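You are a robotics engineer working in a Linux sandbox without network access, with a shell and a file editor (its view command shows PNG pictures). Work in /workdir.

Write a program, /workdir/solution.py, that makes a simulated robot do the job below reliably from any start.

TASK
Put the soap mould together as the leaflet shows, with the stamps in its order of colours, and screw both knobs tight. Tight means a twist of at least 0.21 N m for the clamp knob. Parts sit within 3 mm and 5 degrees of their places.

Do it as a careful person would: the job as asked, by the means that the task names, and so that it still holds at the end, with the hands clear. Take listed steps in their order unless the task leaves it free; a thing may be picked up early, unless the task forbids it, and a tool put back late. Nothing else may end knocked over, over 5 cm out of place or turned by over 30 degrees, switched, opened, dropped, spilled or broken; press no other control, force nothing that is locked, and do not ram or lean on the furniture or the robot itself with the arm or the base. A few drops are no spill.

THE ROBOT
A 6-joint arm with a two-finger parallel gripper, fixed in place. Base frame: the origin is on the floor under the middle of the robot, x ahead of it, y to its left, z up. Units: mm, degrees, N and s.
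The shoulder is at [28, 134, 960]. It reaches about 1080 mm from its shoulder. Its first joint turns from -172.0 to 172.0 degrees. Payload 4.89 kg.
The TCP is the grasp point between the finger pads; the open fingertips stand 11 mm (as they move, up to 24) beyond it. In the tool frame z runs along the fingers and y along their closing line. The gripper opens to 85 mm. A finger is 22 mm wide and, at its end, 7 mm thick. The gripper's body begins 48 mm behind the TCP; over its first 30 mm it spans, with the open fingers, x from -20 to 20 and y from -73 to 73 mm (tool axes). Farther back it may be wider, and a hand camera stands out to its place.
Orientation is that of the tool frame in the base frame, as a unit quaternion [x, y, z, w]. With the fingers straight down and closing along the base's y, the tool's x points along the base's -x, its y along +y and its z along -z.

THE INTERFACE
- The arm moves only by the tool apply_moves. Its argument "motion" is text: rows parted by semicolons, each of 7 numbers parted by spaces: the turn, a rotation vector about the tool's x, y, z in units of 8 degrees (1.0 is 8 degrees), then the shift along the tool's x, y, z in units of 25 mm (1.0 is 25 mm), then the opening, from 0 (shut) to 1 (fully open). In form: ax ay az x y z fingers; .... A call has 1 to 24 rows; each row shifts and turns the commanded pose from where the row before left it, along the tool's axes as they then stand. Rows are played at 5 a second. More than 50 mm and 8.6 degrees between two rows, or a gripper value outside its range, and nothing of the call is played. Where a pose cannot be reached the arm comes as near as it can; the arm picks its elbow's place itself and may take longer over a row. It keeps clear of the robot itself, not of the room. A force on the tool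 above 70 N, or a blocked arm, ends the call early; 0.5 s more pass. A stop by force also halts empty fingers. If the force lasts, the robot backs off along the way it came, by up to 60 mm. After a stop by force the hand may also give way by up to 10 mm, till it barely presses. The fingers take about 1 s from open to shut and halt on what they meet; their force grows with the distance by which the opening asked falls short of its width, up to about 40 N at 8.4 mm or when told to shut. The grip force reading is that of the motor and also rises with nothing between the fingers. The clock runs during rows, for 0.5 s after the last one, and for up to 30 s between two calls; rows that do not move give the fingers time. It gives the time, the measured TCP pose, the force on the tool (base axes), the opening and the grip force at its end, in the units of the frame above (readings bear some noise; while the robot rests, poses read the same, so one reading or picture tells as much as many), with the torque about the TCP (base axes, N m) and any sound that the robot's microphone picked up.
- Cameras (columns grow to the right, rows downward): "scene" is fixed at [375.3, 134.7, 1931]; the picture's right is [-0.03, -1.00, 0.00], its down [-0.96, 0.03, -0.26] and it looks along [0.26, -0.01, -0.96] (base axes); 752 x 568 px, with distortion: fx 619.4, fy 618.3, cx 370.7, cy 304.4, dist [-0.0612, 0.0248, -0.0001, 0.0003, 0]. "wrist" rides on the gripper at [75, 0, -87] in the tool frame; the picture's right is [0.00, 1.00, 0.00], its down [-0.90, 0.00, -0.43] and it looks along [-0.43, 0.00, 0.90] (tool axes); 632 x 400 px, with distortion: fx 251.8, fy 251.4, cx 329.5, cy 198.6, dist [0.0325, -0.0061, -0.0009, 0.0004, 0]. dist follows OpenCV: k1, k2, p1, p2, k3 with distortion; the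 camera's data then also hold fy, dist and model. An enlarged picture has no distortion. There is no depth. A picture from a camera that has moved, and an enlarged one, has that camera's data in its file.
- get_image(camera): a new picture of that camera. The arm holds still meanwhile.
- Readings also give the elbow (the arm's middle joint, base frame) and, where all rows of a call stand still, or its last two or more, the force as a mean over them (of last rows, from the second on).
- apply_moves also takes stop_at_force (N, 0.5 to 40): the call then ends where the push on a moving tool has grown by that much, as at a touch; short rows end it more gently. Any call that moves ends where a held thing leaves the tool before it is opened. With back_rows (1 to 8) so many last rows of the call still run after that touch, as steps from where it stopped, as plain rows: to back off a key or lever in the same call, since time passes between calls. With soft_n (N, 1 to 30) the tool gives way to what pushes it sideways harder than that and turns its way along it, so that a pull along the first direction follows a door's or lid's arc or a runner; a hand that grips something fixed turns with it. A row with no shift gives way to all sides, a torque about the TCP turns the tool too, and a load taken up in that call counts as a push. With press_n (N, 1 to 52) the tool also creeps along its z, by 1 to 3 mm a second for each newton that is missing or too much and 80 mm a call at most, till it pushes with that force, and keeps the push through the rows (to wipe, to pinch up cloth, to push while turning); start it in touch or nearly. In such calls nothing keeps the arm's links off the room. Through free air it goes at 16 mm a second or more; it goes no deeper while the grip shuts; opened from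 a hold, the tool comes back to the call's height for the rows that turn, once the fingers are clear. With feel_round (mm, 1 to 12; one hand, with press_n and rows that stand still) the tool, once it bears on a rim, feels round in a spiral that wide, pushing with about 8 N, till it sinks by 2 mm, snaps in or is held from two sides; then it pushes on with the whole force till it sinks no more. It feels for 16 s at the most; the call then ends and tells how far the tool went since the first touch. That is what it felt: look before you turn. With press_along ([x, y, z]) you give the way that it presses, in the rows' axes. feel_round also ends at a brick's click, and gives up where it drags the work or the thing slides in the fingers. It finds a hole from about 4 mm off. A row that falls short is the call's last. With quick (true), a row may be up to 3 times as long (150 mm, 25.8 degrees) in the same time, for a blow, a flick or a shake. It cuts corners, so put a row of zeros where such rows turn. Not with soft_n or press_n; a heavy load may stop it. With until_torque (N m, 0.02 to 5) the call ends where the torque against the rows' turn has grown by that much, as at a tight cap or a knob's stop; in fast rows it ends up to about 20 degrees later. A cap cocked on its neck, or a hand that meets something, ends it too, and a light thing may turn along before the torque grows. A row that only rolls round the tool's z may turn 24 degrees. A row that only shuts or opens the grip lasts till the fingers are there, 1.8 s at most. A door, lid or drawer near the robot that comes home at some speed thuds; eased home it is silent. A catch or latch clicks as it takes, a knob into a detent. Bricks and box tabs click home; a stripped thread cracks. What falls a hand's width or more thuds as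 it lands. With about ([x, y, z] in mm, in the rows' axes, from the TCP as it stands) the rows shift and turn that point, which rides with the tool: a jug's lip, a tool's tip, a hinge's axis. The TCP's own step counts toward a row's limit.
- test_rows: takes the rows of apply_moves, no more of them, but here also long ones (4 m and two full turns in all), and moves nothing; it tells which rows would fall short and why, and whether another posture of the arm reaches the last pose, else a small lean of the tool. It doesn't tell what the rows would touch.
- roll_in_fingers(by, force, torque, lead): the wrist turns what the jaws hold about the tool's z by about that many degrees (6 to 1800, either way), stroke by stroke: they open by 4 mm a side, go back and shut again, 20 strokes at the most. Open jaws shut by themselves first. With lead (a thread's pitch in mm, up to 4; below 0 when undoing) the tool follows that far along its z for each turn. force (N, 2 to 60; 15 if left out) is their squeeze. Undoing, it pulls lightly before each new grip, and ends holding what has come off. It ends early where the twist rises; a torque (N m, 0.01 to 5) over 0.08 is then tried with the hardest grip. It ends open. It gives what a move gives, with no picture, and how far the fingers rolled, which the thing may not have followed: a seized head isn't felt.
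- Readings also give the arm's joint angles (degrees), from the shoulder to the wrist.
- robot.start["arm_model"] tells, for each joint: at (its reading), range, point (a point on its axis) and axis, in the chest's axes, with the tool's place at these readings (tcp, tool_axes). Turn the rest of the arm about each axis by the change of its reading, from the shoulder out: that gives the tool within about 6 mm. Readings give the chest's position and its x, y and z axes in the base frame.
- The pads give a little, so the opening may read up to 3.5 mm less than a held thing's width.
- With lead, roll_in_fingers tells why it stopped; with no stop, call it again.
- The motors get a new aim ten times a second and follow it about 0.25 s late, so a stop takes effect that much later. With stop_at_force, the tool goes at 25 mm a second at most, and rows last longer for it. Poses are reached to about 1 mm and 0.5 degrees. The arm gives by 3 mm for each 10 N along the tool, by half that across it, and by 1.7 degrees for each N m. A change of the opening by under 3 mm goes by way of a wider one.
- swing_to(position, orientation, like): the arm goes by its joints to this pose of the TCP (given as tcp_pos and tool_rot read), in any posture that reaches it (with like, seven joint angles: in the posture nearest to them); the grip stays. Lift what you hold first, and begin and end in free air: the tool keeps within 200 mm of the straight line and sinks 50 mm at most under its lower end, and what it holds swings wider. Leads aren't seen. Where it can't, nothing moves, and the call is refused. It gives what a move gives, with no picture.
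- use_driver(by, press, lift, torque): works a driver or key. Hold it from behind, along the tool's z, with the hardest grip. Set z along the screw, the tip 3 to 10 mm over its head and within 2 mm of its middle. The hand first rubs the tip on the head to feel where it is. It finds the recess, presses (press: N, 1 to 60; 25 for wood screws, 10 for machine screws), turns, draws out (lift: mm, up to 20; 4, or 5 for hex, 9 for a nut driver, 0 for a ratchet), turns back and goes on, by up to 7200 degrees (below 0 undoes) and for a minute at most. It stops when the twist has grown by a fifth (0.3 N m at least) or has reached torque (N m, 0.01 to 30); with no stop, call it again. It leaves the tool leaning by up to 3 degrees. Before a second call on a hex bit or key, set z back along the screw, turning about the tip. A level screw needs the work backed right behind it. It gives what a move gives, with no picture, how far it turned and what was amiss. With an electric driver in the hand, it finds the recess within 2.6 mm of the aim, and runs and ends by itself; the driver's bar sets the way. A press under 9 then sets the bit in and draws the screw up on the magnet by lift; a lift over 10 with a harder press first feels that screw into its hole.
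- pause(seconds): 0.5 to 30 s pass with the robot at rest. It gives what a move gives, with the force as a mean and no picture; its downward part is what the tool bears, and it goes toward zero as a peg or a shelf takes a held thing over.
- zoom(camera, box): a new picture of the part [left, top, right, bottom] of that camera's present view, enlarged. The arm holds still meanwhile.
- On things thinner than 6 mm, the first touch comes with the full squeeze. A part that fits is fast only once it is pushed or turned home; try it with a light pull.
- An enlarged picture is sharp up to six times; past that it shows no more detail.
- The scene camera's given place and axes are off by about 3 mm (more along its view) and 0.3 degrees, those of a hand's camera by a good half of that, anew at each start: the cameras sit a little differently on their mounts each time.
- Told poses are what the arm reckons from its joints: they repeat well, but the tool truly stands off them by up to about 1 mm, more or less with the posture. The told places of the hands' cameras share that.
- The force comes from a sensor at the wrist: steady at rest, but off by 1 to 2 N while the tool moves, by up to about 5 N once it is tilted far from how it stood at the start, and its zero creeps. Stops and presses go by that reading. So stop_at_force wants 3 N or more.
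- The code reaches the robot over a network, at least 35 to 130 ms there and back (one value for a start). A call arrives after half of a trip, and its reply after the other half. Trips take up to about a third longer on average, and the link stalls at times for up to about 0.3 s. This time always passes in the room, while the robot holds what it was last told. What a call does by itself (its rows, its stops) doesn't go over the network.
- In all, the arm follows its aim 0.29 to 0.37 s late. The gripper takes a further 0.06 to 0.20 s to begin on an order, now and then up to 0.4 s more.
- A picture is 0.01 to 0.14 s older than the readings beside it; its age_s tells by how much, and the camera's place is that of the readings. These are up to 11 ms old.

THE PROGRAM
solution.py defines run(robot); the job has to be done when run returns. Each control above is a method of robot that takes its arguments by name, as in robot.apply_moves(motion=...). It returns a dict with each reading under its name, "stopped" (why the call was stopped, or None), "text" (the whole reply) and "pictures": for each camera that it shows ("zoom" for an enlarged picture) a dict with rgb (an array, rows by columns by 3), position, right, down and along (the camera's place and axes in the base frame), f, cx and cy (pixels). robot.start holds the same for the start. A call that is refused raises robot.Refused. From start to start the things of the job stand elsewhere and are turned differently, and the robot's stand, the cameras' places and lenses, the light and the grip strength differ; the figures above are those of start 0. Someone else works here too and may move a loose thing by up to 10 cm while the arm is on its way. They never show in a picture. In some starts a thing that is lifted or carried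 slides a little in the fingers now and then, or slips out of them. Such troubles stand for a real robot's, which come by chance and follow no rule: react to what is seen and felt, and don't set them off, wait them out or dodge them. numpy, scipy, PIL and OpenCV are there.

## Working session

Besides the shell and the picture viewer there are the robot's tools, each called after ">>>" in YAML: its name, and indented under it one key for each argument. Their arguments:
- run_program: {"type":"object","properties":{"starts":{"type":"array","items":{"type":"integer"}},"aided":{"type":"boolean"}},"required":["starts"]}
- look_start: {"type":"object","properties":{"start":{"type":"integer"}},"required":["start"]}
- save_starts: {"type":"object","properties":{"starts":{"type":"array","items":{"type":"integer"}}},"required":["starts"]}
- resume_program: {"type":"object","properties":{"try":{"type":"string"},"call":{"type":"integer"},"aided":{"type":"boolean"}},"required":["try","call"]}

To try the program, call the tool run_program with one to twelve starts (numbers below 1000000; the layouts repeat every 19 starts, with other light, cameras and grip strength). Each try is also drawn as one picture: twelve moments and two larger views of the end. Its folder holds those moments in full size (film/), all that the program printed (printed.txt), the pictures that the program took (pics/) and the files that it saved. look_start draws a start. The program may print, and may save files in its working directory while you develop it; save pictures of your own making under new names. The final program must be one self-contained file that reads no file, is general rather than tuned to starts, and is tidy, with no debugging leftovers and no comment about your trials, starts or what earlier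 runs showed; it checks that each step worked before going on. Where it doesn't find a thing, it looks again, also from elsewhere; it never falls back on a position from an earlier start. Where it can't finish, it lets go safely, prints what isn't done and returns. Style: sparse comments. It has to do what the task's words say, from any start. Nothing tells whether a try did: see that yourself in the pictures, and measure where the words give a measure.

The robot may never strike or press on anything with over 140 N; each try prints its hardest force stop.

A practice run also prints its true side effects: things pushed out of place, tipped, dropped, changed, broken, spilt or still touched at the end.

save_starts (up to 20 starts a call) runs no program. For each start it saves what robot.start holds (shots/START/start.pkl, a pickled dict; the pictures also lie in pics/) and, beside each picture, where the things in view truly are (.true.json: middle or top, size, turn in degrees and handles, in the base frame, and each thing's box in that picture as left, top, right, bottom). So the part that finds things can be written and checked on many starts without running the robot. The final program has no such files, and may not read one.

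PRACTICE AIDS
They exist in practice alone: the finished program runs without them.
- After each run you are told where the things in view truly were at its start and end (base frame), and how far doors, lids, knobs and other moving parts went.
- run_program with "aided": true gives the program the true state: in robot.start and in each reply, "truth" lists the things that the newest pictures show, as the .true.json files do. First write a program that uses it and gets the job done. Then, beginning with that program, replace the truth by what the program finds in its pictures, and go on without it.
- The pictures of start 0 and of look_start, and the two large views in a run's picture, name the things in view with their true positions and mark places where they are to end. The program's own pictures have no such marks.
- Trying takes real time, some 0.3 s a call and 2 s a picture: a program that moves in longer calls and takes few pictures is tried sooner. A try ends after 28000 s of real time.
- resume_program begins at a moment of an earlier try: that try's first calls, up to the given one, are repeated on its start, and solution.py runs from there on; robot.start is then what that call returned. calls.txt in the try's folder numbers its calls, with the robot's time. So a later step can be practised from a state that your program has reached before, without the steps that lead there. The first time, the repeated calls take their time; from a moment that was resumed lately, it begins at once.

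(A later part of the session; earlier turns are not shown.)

View /workdir/v/m0.png

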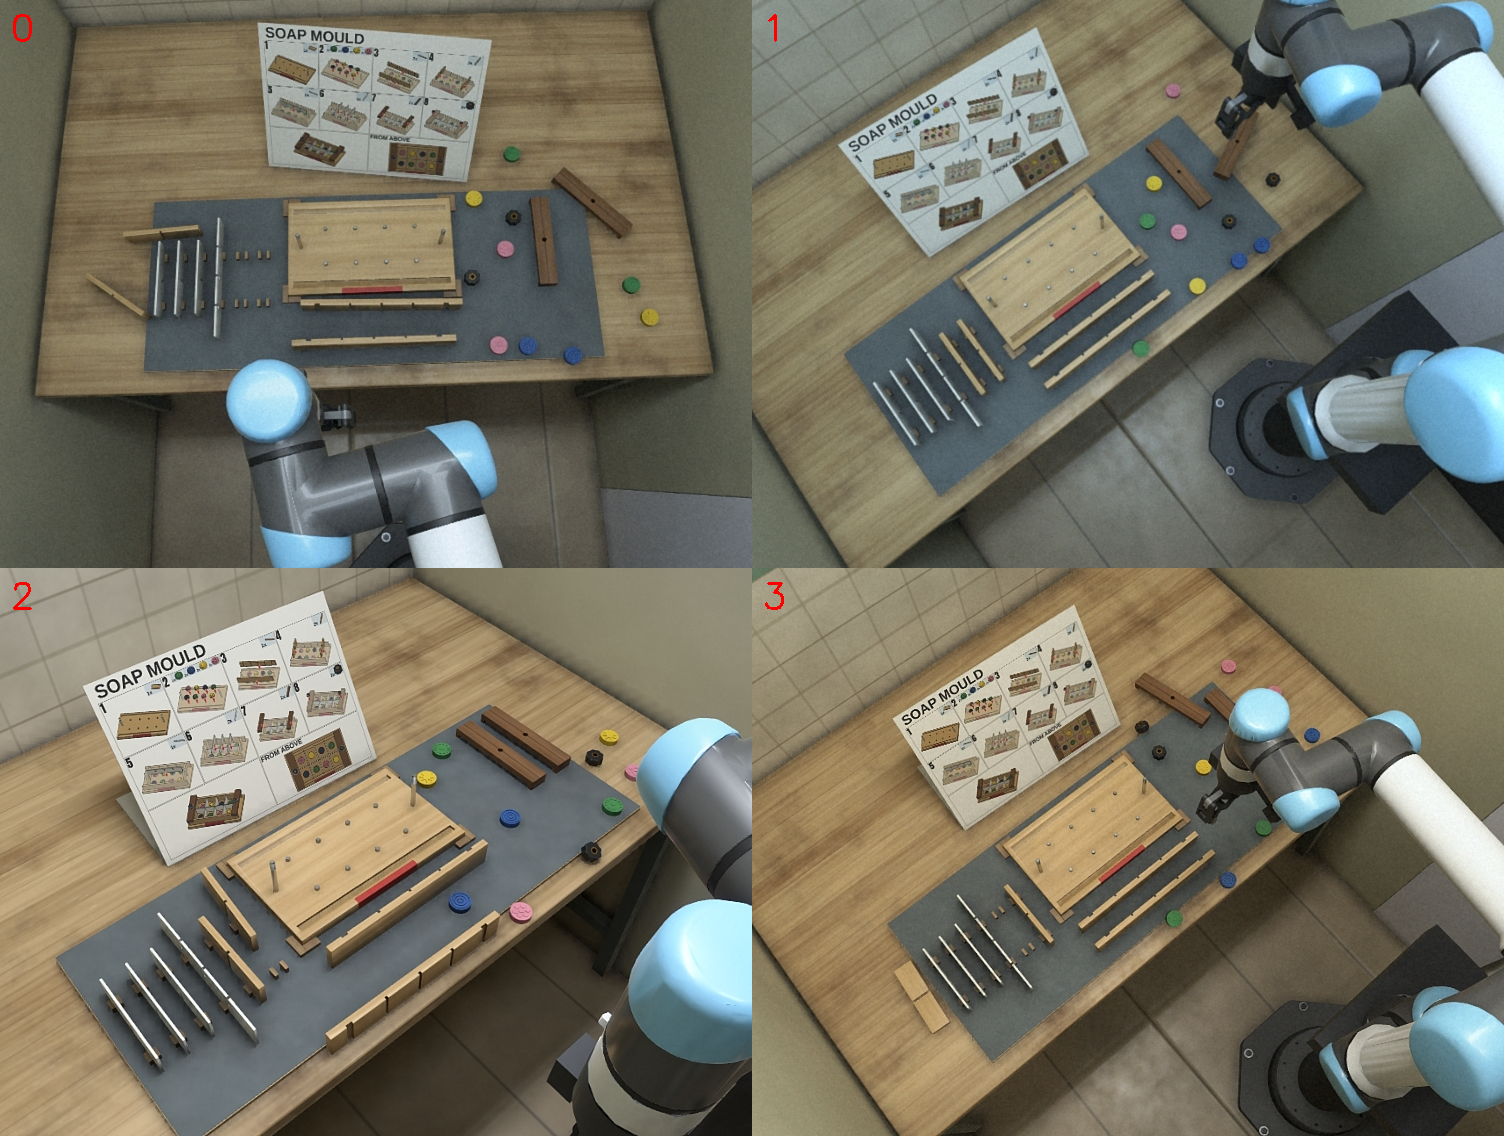

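View /workdir/v/m1.png

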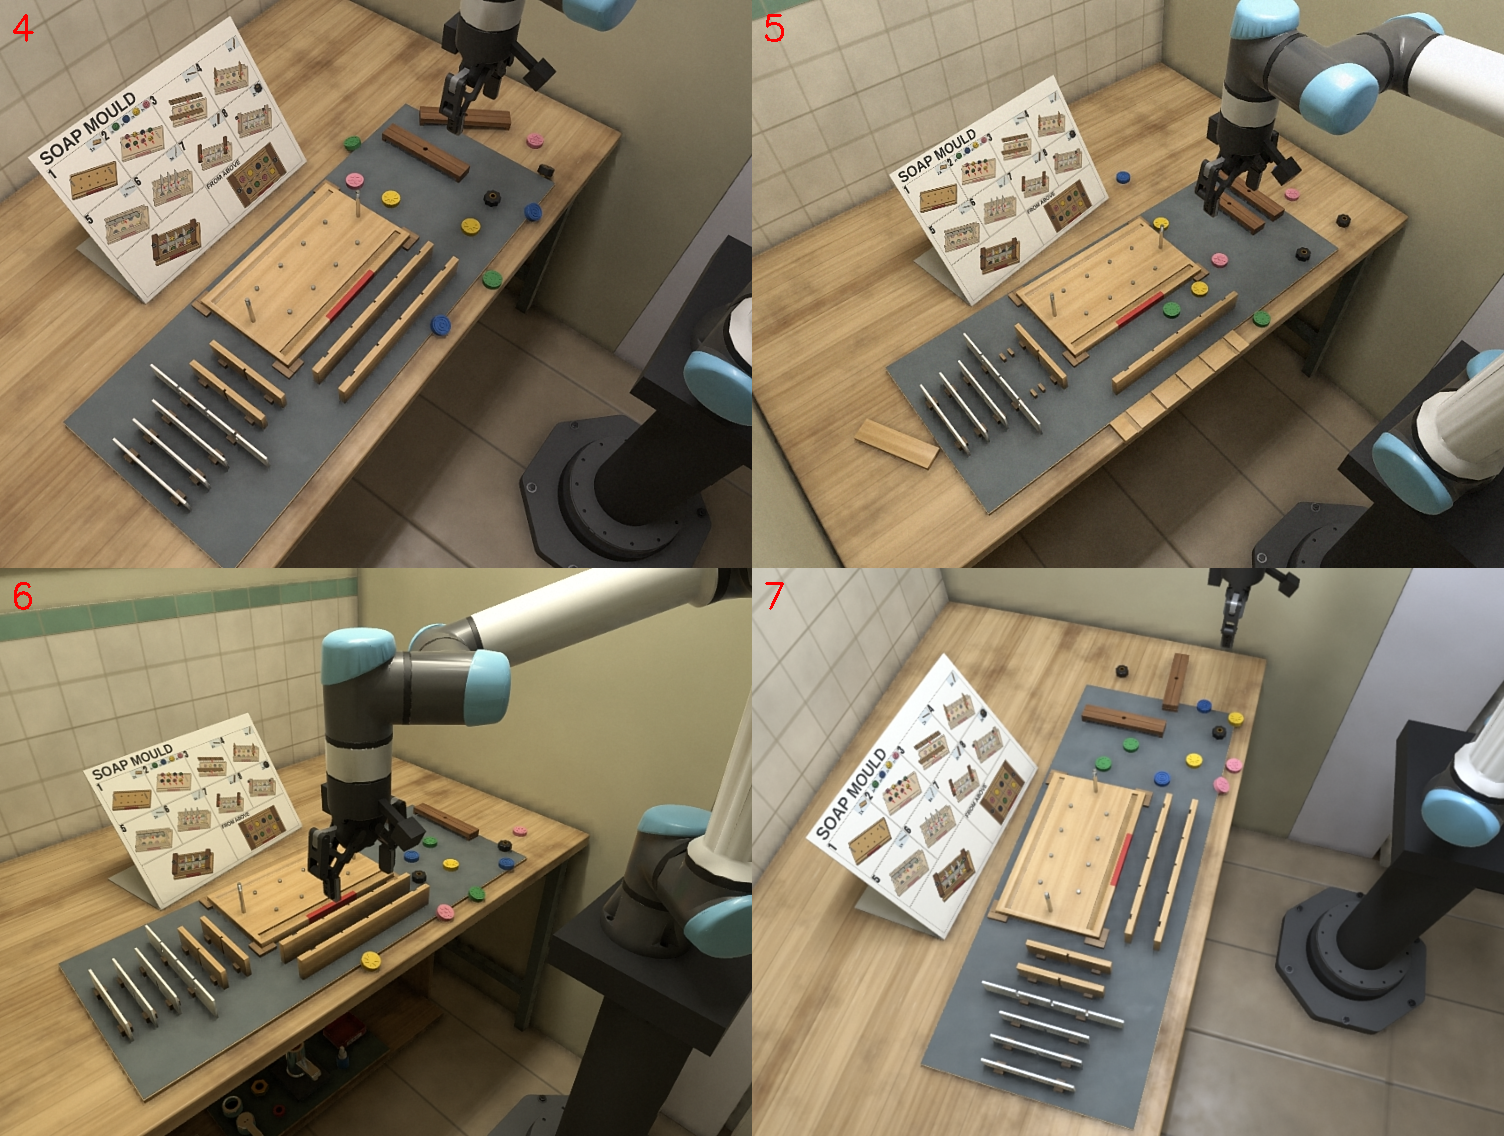

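View /workdir/v/m2.png

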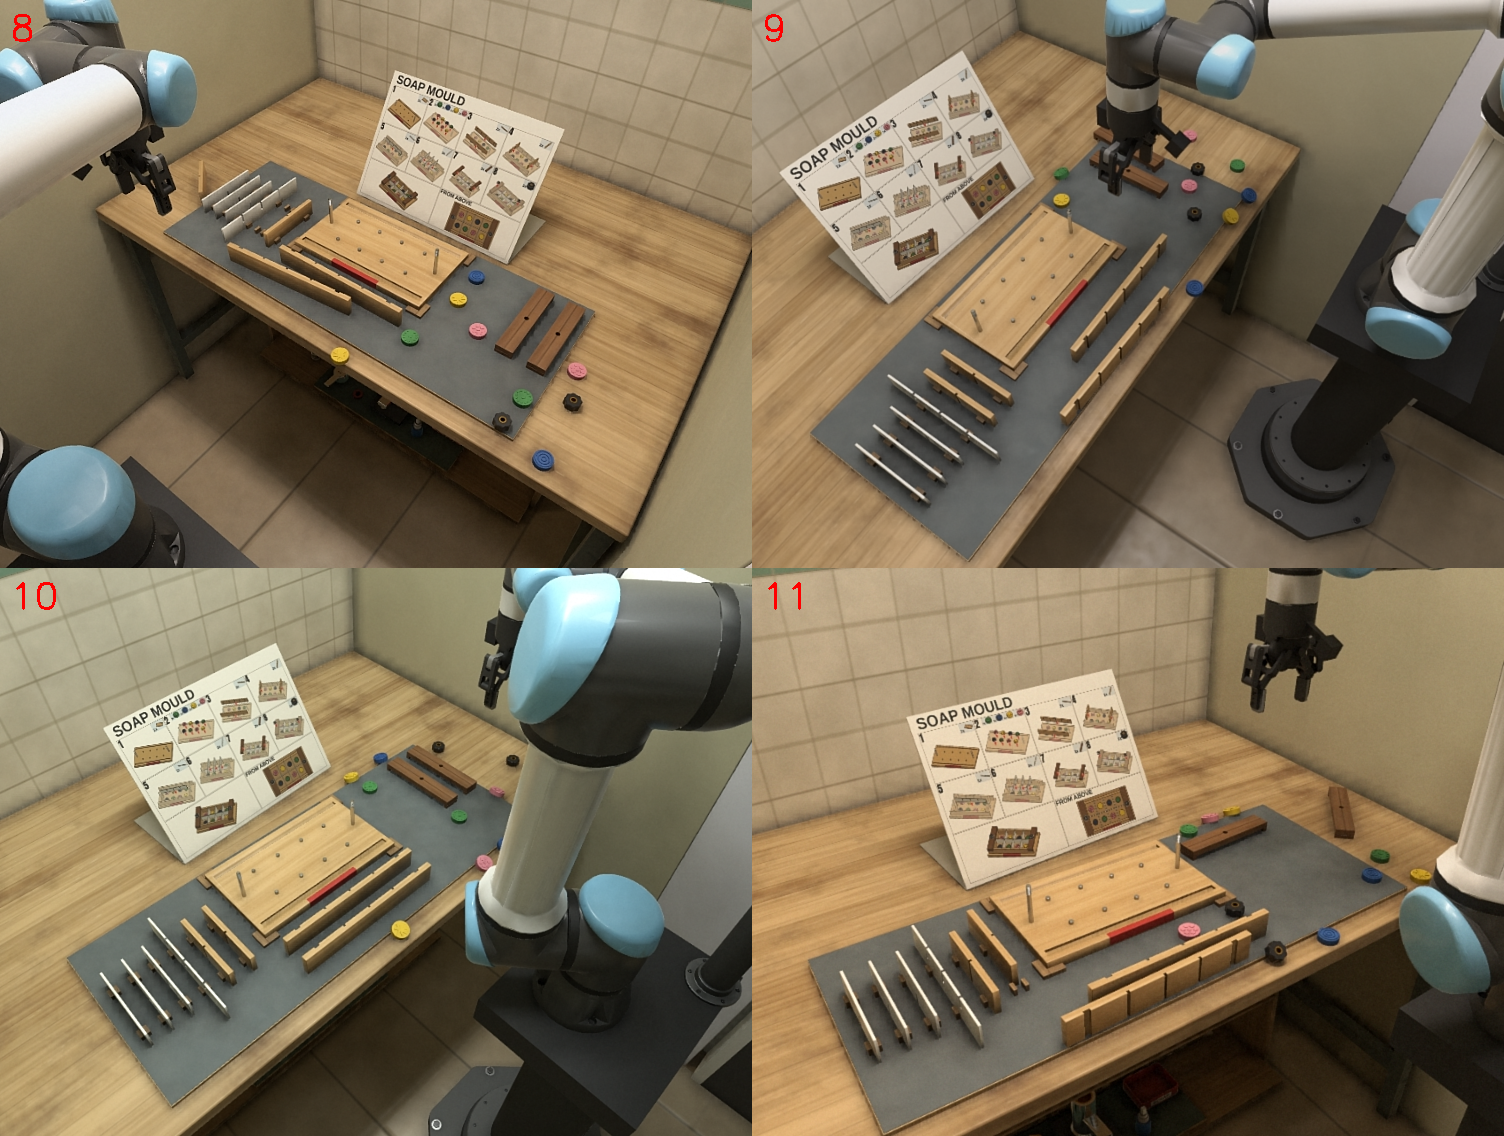

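View /workdir/v/m3.png

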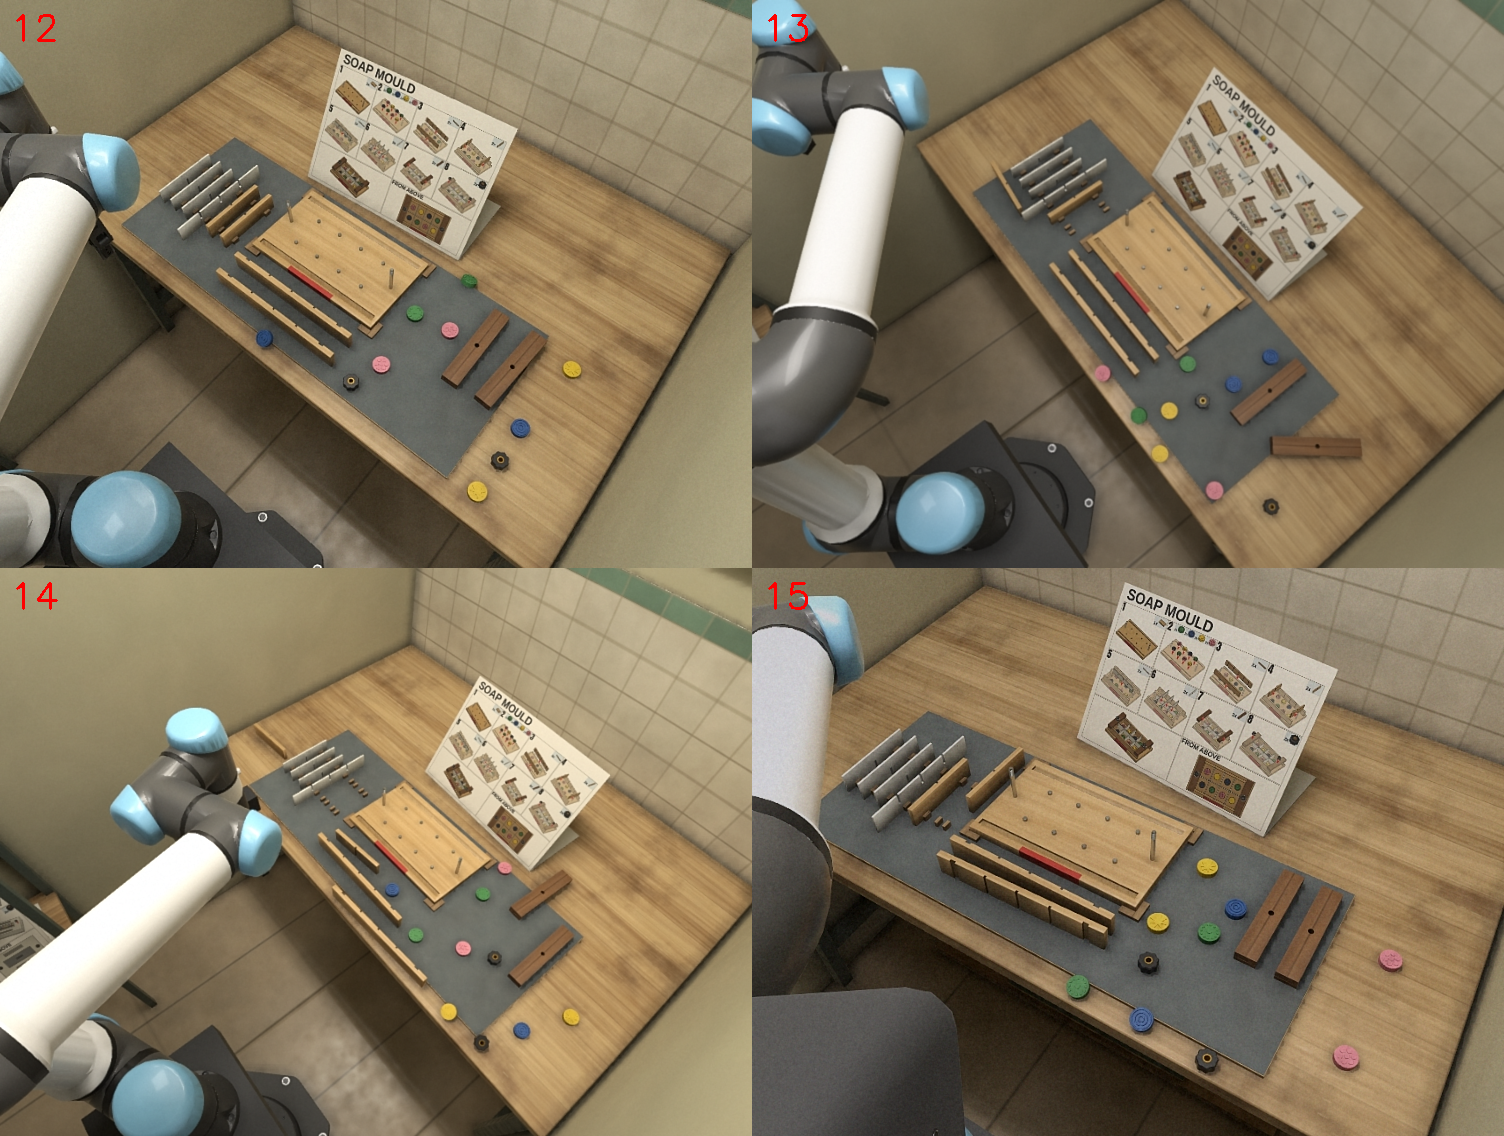

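View /workdir/v/m4.png

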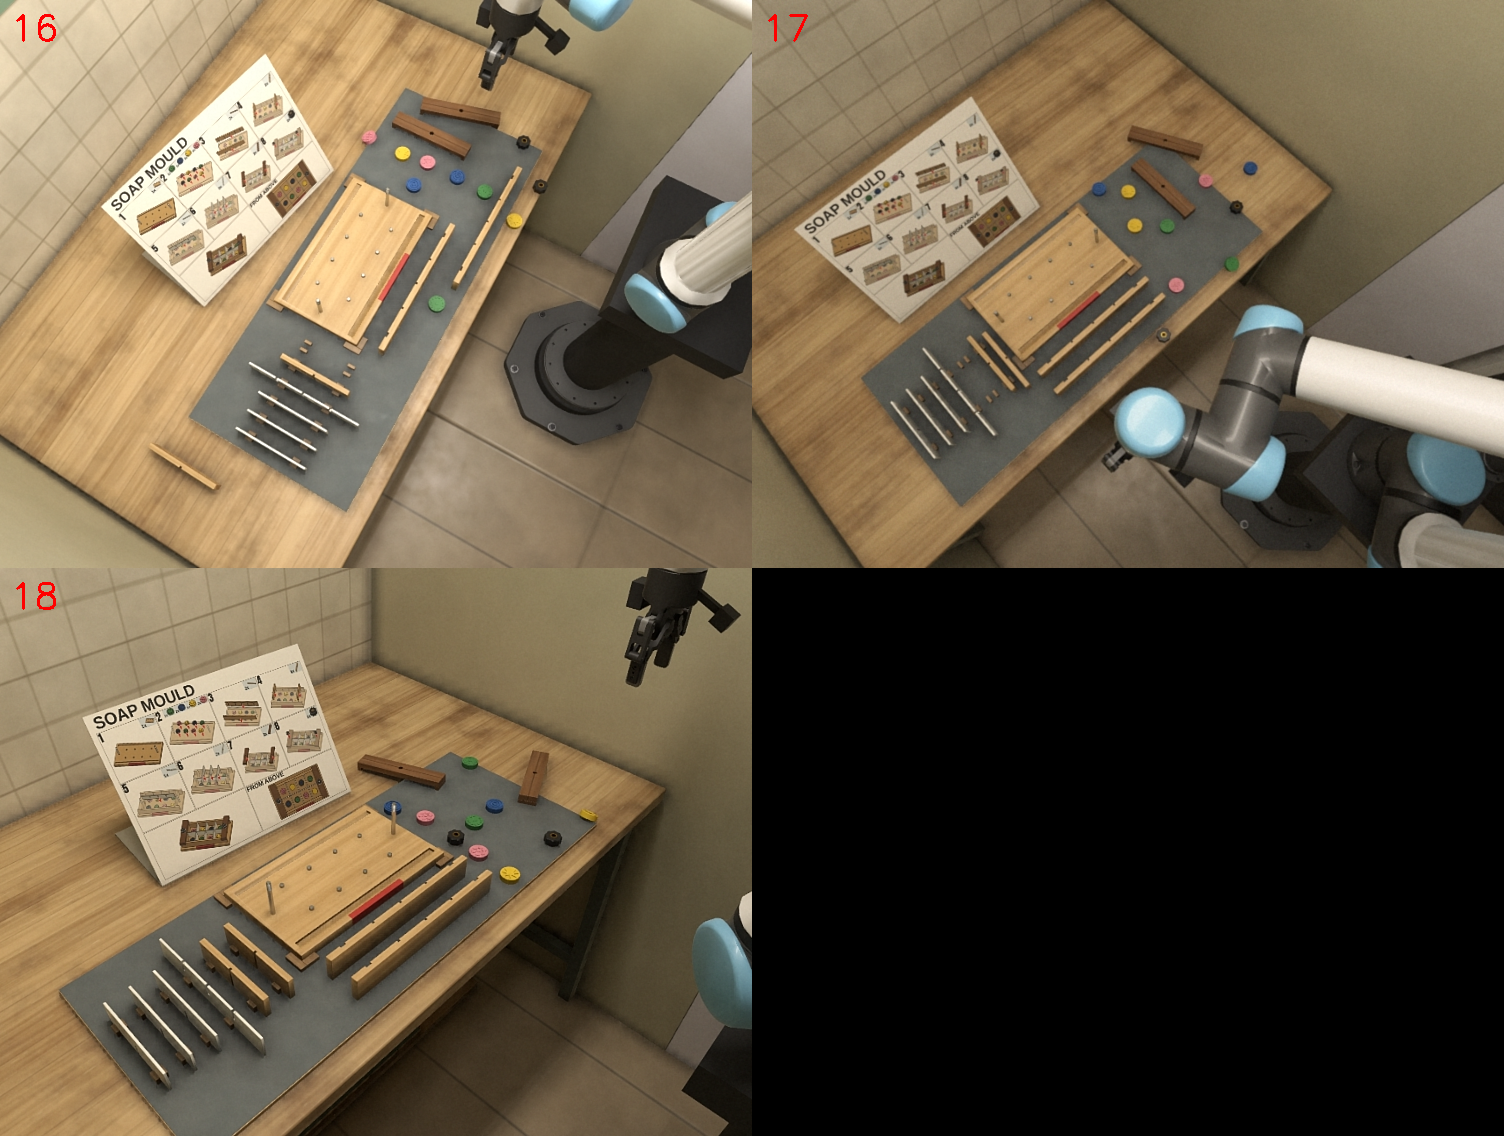

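```bash
cd /workdir; python3 -c "
import json
for i in range(19):
    t={}
    for c in ('scene','wrist'):
        for th in json.load(open(f'shots/{i}/pics/000_{c}.true.json'))['things']:
            t[(th['name'],tuple(th['centre']))]=th
    print('---',i,len(t))
    for k,th in sorted(t.items()):
        if 'stamp' in k[0] and th['tilt']==0: continue
        if 'short' in k[0]: continue
        print('  ',th['name'],[int(x) for x in th['centre']],th['yaw'],th['tilt'],th['foot_top_z'], {a:b for a,b in th.items() if a not in ('name','centre','size','yaw','tilt','foot_top_z','box')} or '')
"
cat > solution.py <<'E'
import cv2, pickle
def run(robot):
    print(robot.start['truth'])
    for k,b in enumerate([[250,15,500,190],[255,35,380,130],[370,35,495,130],[260,95,385,190],[365,95,490,190],[275,185,475,320],[120,200,290,345],[460,180,600,300]]):
        r=robot.zoom(camera='scene',box=b)
        p=r['pictures']['zoom']
        print({a:(v.shape if a=='rgb' else v) for a,v in p.items()}, r.keys())
        print(r['text'])
E
```

```text
--- 0 16
   clamp bar [815, -225, 759] -90.0 0 [749.0, 769.0] 
   clamp bar [900, -338, 751] 134.0 1 [740.0, 762.0] 
   long divider [755, 427, 769] 0.0 0 [749.0, 789.0] 
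   mould end [726, 628, 765] 55.0 4 [740.0, 790.0] 
   mould end [853, 543, 769] 94.0 0 [749.0, 789.0] 
   mould side [615, 125, 771] -90.0 0 [749.0, 794.0] 
   mould side [689, 108, 771] 89.0 0 [749.0, 794.0] 
--- 1 16
   clamp bar [643, -177, 755] -154.0 3 [740.0, 769.0] 
   clamp bar [665, -25, 759] -90.0 0 [749.0, 769.0] 
   long divider [605, 627, 769] 0.0 0 [749.0, 789.0] 
   mould end [605, 540, 769] 0.0 0 [749.0, 789.0] 
   mould end [605, 584, 769] 0.0 0 [749.0, 789.0] 
   mould side [465, 325, 771] -90.0 0 [749.0, 794.0] 
   mould side [517, 325, 771] -90.0 0 [749.0, 794.0] 
   pearl stamp [413, 283, 751] 115.0 19 [738.0, 765.0] 
--- 2 16
   clamp bar [715, -141, 759] -90.0 0 [749.0, 769.0] 
   clamp bar [715, -75, 759] -90.0 0 [749.0, 769.0] 
   long divider [655, 577, 769] 0.0 0 [749.0, 789.0] 
   mould end [655, 534, 769] 0.0 0 [749.0, 789.0] 
   mould end [731, 488, 769] -5.0 0 [749.0, 789.0] 
   mould side [465, 355, 762] 89.0 0 [740.0, 785.0] 
   mould side [567, 275, 771] -90.0 0 [749.0, 794.0] 
--- 3 16
   clamp bar [765, -241, 759] -90.0 0 [749.0, 769.0] 
   clamp bar [902, -168, 755] -77.0 3 [740.0, 769.0] 
   long divider [705, 477, 769] 0.0 0 [749.0, 789.0] 
   mould end [705, 390, 769] 0.0 0 [749.0, 789.0] 
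   mould end [717, 655, 745] 176.0 90 [740.0, 750.0] 
   mould side [565, 175, 771] -90.0 0 [749.0, 794.0] 
   mould side [617, 175, 771] -90.0 0 [749.0, 794.0] 
   pearl stamp [516, 167, 752] -90.0 22 [740.0, 764.0] 
--- 4 16
   clamp bar [709, -208, 755] 127.0 3 [740.0, 769.0] 
   clamp bar [715, -75, 759] -90.0 0 [749.0, 769.0] 
   long divider [655, 577, 769] 0.0 0 [749.0, 789.0] 
   mould end [655, 490, 769] 0.0 0 [749.0, 789.0] 
   mould end [655, 534, 769] 0.0 0 [749.0, 789.0] 
   mould side [515, 275, 771] -90.0 0 [749.0, 794.0] 
   mould side [567, 275, 771] -90.0 0 [749.0, 794.0] 
   pearl stamp [848, -13, 751] -89.0 18 [740.0, 763.0] 
   ring stamp [471, 224, 754] 102.0 30 [738.0, 769.0] 
   ring stamp [472, -81, 754] -164.0 33 [738.0, 770.0] 
--- 5 16
   clamp bar [715, -241, 759] -90.0 0 [749.0, 769.0] 
   clamp bar [715, -175, 759] -90.0 0 [749.0, 769.0] 
   long divider [655, 477, 769] 0.0 0 [749.0, 789.0] 
   mould end [655, 390, 769] 0.0 0 [749.0, 789.0] 
   mould end [682, 681, 745] 29.0 90 [740.0, 750.0] 
   mould side [452, 220, 746] -90.0 90 [740.0, 752.0] 
   mould side [515, 175, 771] -90.0 0 [749.0, 794.0] 
--- 6 16
   clamp bar [602, -102, 759] 88.0 0 [749.0, 769.0] 
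   clamp bar [734, -16, 755] -94.0 3 [740.0, 769.0] 
   long divider [555, 627, 769] 0.0 0 [749.0, 789.0] 
   mould end [555, 540, 769] 0.0 0 [749.0, 789.0] 
   mould end [555, 584, 769] 0.0 0 [749.0, 789.0] 
   mould side [415, 325, 771] -90.0 0 [749.0, 794.0] 
   mould side [467, 325, 771] -90.0 0 [749.0, 794.0] 
   pearl stamp [363, 76, 751] -171.0 19 [739.0, 764.0] 
   star stamp [365, 368, 752] -7.0 21 [739.0, 764.0] 
--- 7 16
   clamp bar [682, -234, 755] -176.0 3 [740.0, 769.0] 
   clamp bar [765, -75, 759] -90.0 0 [749.0, 769.0] 
   flower stamp [522, 40, 754] 14.0 33 [738.0, 770.0] 
   long divider [705, 577, 769] 0.0 0 [749.0, 789.0] 
   mould end [705, 490, 769] 0.0 0 [749.0, 789.0] 
   mould end [705, 534, 769] 0.0 0 [749.0, 789.0] 
   mould side [565, 275, 771] -90.0 0 [749.0, 794.0] 
   mould side [617, 275, 771] -90.0 0 [749.0, 794.0] 
--- 8 16
   clamp bar [815, -291, 759] -90.0 0 [749.0, 769.0] 
   clamp bar [815, -225, 759] -90.0 0 [749.0, 769.0] 
   long divider [755, 427, 769] 0.0 0 [749.0, 789.0] 
   mould end [748, 625, 765] 49.0 5 [740.0, 790.0] 
   mould end [755, 340, 769] 0.0 0 [749.0, 789.0] 
   mould side [619, 221, 771] -85.0 0 [749.0, 794.0] 
   mould side [667, 125, 771] -90.0 0 [749.0, 794.0] 
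--- 9 16
   clamp bar [665, -25, 759] -90.0 0 [749.0, 769.0] 
   clamp bar [713, -97, 755] 82.0 3 [740.0, 769.0] 
   long divider [605, 627, 769] 0.0 0 [749.0, 789.0] 
   mould end [605, 540, 769] 0.0 0 [749.0, 789.0] 
   mould end [605, 584, 769] 0.0 0 [749.0, 789.0] 
   mould side [430, 364, 771] 88.0 0 [749.0, 794.0] 
   mould side [493, 258, 771] 91.0 0 [749.0, 794.0] 
   pearl stamp [793, 52, 752] -26.0 23 [738.0, 767.0] 
   ring stamp [416, -124, 752] 50.0 22 [737.0, 767.0] 
   star stamp [420, -47, 754] 100.0 29 [738.0, 769.0] 
--- 10 16
   clamp bar [615, -291, 759] -90.0 0 [749.0, 769.0] 
   clamp bar [615, -225, 759] -90.0 0 [749.0, 769.0] 
   flower stamp [362, -140, 751] -2.0 18 [740.0, 763.0] 
   long divider [555, 427, 769] 0.0 0 [749.0, 789.0] 
   mould end [555, 340, 769] 0.0 0 [749.0, 789.0] 
   mould end [555, 384, 769] 0.0 0 [749.0, 789.0] 
   mould side [415, 125, 771] -90.0 0 [749.0, 794.0] 
   mould side [467, 125, 771] -90.0 0 [749.0, 794.0] 
   ring stamp [363, -211, 751] -37.0 19 [738.0, 765.0] 
   ring stamp [749, -227, 751] 45.0 18 [738.0, 764.0] 
   star stamp [364, 99, 752] 98.0 20 [739.0, 764.0] 
--- 11 16
   clamp bar [624, -282, 750] 47.0 0 [740.0, 760.0] 
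   clamp bar [662, -10, 759] 3.0 0 [749.0, 769.0] 
   flower stamp [743, -42, 752] 8.0 23 [739.0, 765.0] 
   long divider [555, 577, 769] 0.0 0 [749.0, 789.0] 
   mould end [555, 534, 769] 0.0 0 [749.0, 789.0] 
   mould end [591, 491, 769] -180.0 0 [749.0, 789.0] 
   mould side [386, 333, 771] 91.0 0 [749.0, 794.0] 
   mould side [415, 275, 771] -90.0 0 [749.0, 794.0] 
--- 12 16
   clamp bar [665, -175, 759] -90.0 0 [749.0, 769.0] 
   clamp bar [669, -253, 759] -94.0 0 [749.0, 769.0] 
   long divider [605, 477, 769] 0.0 0 [749.0, 789.0] 
   mould end [605, 390, 769] 0.0 0 [749.0, 789.0] 
   mould end [605, 434, 769] 0.0 0 [749.0, 789.0] 
   mould side [465, 175, 771] -90.0 0 [749.0, 794.0] 
   mould side [517, 175, 771] -90.0 0 [749.0, 794.0] 
   pearl stamp [790, -77, 753] -119.0 27 [737.0, 770.0] 
   ring stamp [422, 162, 754] -169.0 32 [739.0, 770.0] 
--- 13 16
   clamp bar [665, -175, 759] -90.0 0 [749.0, 769.0] 
   clamp bar [666, -319, 755] -129.0 3 [740.0, 769.0] 
   long divider [605, 477, 769] 0.0 0 [749.0, 789.0] 
   mould end [497, 567, 769] -97.0 0 [749.0, 789.0] 
   mould end [605, 434, 769] 0.0 0 [749.0, 789.0] 
   mould side [465, 175, 771] -90.0 0 [749.0, 794.0] 
   mould side [517, 175, 771] -90.0 0 [749.0, 794.0] 
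   pearl stamp [418, -47, 753] 179.0 24 [740.0, 765.0] 
--- 14 16
   clamp bar [815, -191, 759] -90.0 0 [749.0, 769.0] 
   clamp bar [940, -86, 755] -93.0 3 [740.0, 769.0] 
   long divider [755, 527, 769] 0.0 0 [749.0, 789.0] 
   mould end [664, 290, 769] 95.0 0 [749.0, 789.0] 
   mould end [714, 772, 760] -87.0 0 [740.0, 780.0] 
   mould side [559, 85, 762] -88.0 0 [740.0, 785.0] 
   mould side [615, 225, 771] -90.0 0 [749.0, 794.0] 
--- 15 16
   clamp bar [665, -191, 759] -90.0 0 [749.0, 769.0] 
   clamp bar [665, -125, 759] -90.0 0 [749.0, 769.0] 
   long divider [605, 527, 769] 0.0 0 [749.0, 789.0] 
   mould end [605, 484, 769] 0.0 0 [749.0, 789.0] 
   mould end [681, 417, 769] -1.0 0 [749.0, 789.0] 
   mould side [485, 221, 771] 92.0 0 [749.0, 794.0] 
   mould side [517, 225, 771] -90.0 0 [749.0, 794.0] 
   pearl stamp [410, 64, 751] 25.0 17 [738.0, 763.0] 
   ring stamp [412, -41, 751] -111.0 18 [738.0, 764.0] 
--- 16 16
   clamp bar [636, -168, 755] -71.0 3 [740.0, 770.0] 
   clamp bar [665, -75, 759] -90.0 0 [749.0, 769.0] 
   long divider [605, 577, 769] 0.0 0 [749.0, 789.0] 
   mould end [605, 534, 769] 0.0 0 [749.0, 789.0] 
   mould end [733, 803, 760] -1.0 0 [740.0, 780.0] 
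   mould side [452, 79, 771] -90.0 0 [749.0, 794.0] 
   mould side [517, 275, 771] -90.0 0 [749.0, 794.0] 
--- 17 16
   clamp bar [815, -125, 759] -90.0 0 [749.0, 769.0] 
   clamp bar [907, -224, 751] -60.0 0 [741.0, 761.0] 
   long divider [755, 527, 769] 0.0 0 [749.0, 789.0] 
   mould end [740, 412, 769] 179.0 0 [749.0, 789.0] 
   mould end [755, 440, 769] 0.0 0 [749.0, 789.0] 
   mould side [615, 225, 771] -90.0 0 [749.0, 794.0] 
   mould side [667, 225, 771] -90.0 0 [749.0, 794.0] 
   pearl stamp [569, -107, 753] 139.0 26 [737.0, 769.0] 
--- 18 16
   clamp bar [695, -313, 755] 25.0 3 [740.0, 769.0] 
   clamp bar [902, -134, 755] 106.0 3 [740.0, 769.0] 
   long divider [705, 477, 769] 0.0 0 [749.0, 789.0] 
   mould end [705, 390, 769] 0.0 0 [749.0, 789.0] 
   mould end [705, 434, 769] 0.0 0 [749.0, 789.0] 
   mould side [565, 175, 771] -90.0 0 [749.0, 794.0] 
   mould side [617, 175, 771] -90.0 0 [749.0, 794.0] 
   star stamp [548, -279, 754] -159.0 29 [737.0, 770.0] 
```

>>> run_program:
  starts: [0]
  aided: true

```text
start 0: the program ran to its end; ended at 1 s after 8 calls; force stops 0; side effects: none; picture: runs/003_start0/film.png
truly, at the start (base frame, mm): mould side middle [689.0, 108.0, 771.0], turned 89.0 degrees; mould end middle [726.0, 628.0, 765.0], turned 55.0 degrees; clamp bar middle [815.0, -225.0, 759.0], turned -90.0 degrees; mould side middle [615.0, 125.0, 771.0], turned -90.0 degrees; mould end middle [853.0, 543.0, 769.0], turned 94.0 degrees; clamp bar middle [900.0, -338.0, 751.0], turned 134.0 degrees; long divider middle [755.0, 427.0, 769.0], turned 0.0 degrees; short divider middle [755.0, 466.0, 769.0], turned 0.0 degrees; short divider middle [755.0, 505.0, 769.0], turned 0.0 degrees; short divider middle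 [755.0, 544.0, 769.0], turned 0.0 degrees; flower stamp middle [801.0, -147.0, 755.0], turned 61.0 degrees; star stamp middle [651.0, -426.0, 746.0], turned -119.0 degrees; ring stamp middle [579.0, -259.0, 755.0], turned -43.0 degrees; pearl stamp middle [1020.0, -183.0, 746.0], turned -11.0 degrees; ring stamp middle [601.0, -173.0, 755.0], turned 128.0 degrees; pearl stamp middle [720.0, -399.0, 746.0], turned -21.0 degrees
truly, at the end (base frame, mm): mould side middle [689.0, 108.0, 771.0], turned 89.0 degrees; mould end middle [726.0, 628.0, 765.0], turned 55.0 degrees; clamp bar middle [815.0, -225.0, 759.0], turned -90.0 degrees; mould side middle [615.0, 125.0, 771.0], turned -90.0 degrees; mould end middle [853.0, 543.0, 769.0], turned 94.0 degrees; clamp bar middle [900.0, -338.0, 751.0], turned 134.0 degrees; long divider middle [755.0, 427.0, 769.0], turned 0.0 degrees; short divider middle [755.0, 466.0, 769.0], turned 0.0 degrees; short divider middle [755.0, 505.0, 769.0], turned 0.0 degrees; short divider middle [755.0, 544.0, 769.0], turned 0.0 degrees; flower stamp middle [801.0, -147.0, 755.0], turned 61.0 degrees; star stamp middle [651.0, -426.0, 746.0], turned -119.0 degrees; ring stamp middle [579.0, -259.0, 755.0], turned -43.0 degrees; pearl stamp middle [1020.0, -183.0, 746.0], turned -11.0 degrees; ring stamp middle [601.0, -173.0, 755.0], turned 128.0 degrees; pearl stamp middle [720.0, -399.0, 746.0], turned -21.0 degrees
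wn', 'truth', 'pictures'])
5.80 times; it has an f, cx and cy of its own
{'position': array([ 375.3,  134.7, 1931. ]), 'right': array([-0.0323, -0.9995,  0.    ]), 'down': array([-0.9641,  0.0311, -0.2639]), 'along': array([ 0.2637, -0.0085, -0.9646]), 'f': 3591.3, 'cx': 13.1, 'cy': 1584.8, 'age_s': 0.101, 'rgb': (567, 752, 3)} dict_keys(['stopped', 'text', '5.80 times; it has an f, cx and cy of its own', 'truth', 'pictures'])
5.80 times; it has an f, cx and cy of its own
{'position': array([ 375.3,  134.7, 1931. ]), 'right': array([-0.0323, -0.9995,  0.    ]), 'down': array([-0.9641,  0.0311, -0.2639]), 'along': array([ 0.2637, -0.0085, -0.9646]), 'f': 3630.9, 'cx': 661.1, 'cy': 1240.2, 'age_s': 0.115, 'rgb': (567, 752, 3)} dict_keys(['stopped', 'text', '5.86 times; it has an f, cx and cy of its own', 'truth', 'pictures'])
5.86 times; it has an f, cx and cy of its own
{'position': array([ 375.3,  134.7, 1931. ]), 'right': array([-0.0323, -0.9995,  0.    ]), 'down': array([-0.9641,  0.0311, -0.2639]), 'along': array([ 0.2637, -0.0085, -0.9646]), 'f': 3630.9, 'cx': 40.1, 'cy': 1240.2, 'age_s': 0.109, 'rgb': (567, 752, 3)} dict_keys(['stopped', 'text', '5.86 times; it has an f, cx and cy of its own', 'truth', 'pictures'])
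5.86 times; it has an f, cx and cy of its own
{'position': array([ 375.3,  134.7, 1931. ]), 'right': array([-0.0323, -0.9995,  0.    ]), 'down': array([-0.9641,  0.0311, -0.2639]), 'along': array([ 0.2637, -0.0085, -0.9646]), 'f': 2320.5, 'cx': 359.7, 'cy': 479.1, 'age_s': 0.112, 'rgb': (567, 752, 3)} dict_keys(['stopped', 'text', '3.75 times; it has an f, cx and cy of its own', 'truth', 'pictures'])
3.75 times; it has an f, cx and cy of its own
{'position': array([ 375.3,  134.7, 1931. ]), 'right': array([-0.0323, -0.9995,  0.    ]), 'down': array([-0.9641,  0.0311, -0.2639]), 'along': array([ 0.2637, -0.0085, -0.9646]), 'f': 2392.0, 'cx': 1021.6, 'cy': 408.2, 'age_s': 0.106, 'rgb': (567, 752, 3)} dict_keys(['stopped', 'text', '3.86 times; it has an f, cx and cy of its own', 'truth', 'pictures'])
3.86 times; it has an f, cx and cy of its own
{'position': array([ 375.3,  134.7, 1931. ]), 'right': array([-0.0323, -0.9995,  0.    ]), 'down': array([-0.9641,  0.0311, -0.2639]), 'along': array([ 0.2637, -0.0085, -0.9646]), 'f': 2893.5, 'cx': -373.9, 'cy': 587.9, 'age_s': 0.123, 'rgb': (567, 752, 3)} dict_keys(['stopped', 'text', '4.67 times; it has an f, cx and cy of its own', 'truth', 'pictures'])
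4.67 times; it has an f, cx and cy of its own
```

```bash
cd /workdir; ls runs/003_start0/ runs/003_start0/pics; cat runs/003_start0/calls.txt; python3 -c "
import cv2,glob,numpy as np
f=sorted(glob.glob('runs/003_start0/pics/*zoom*.png'))
a=[cv2.imread(x) for x in f]
cv2.imwrite('v/a.png',np.vstack([np.hstack(a[1:3]),np.hstack(a[3:5])]))
cv2.imwrite('v/b.png',np.vstack([np.hstack([a[0],a[5]]),np.hstack(a[6:8])]))
"
```

```text
runs/003_start0/:
calls.txt
film
film.png
pics
printed.txt
solution.py

runs/003_start0/pics:
000_scene.json
000_scene.png
000_wrist.json
000_wrist.png
001_zoom.json
001_zoom.png
002_zoom.json
002_zoom.png
003_zoom.json
003_zoom.png
004_zoom.json
004_zoom.png
005_zoom.json
005_zoom.png
006_zoom.json
006_zoom.png
007_zoom.json
007_zoom.png
008_zoom.json
008_zoom.png
1 0.1 s zoom
2 0.1 s zoom
3 0.2 s zoom
4 0.3 s zoom
5 0.3 s zoom
6 0.4 s zoom
7 0.5 s zoom
8 0.5 s zoom
```

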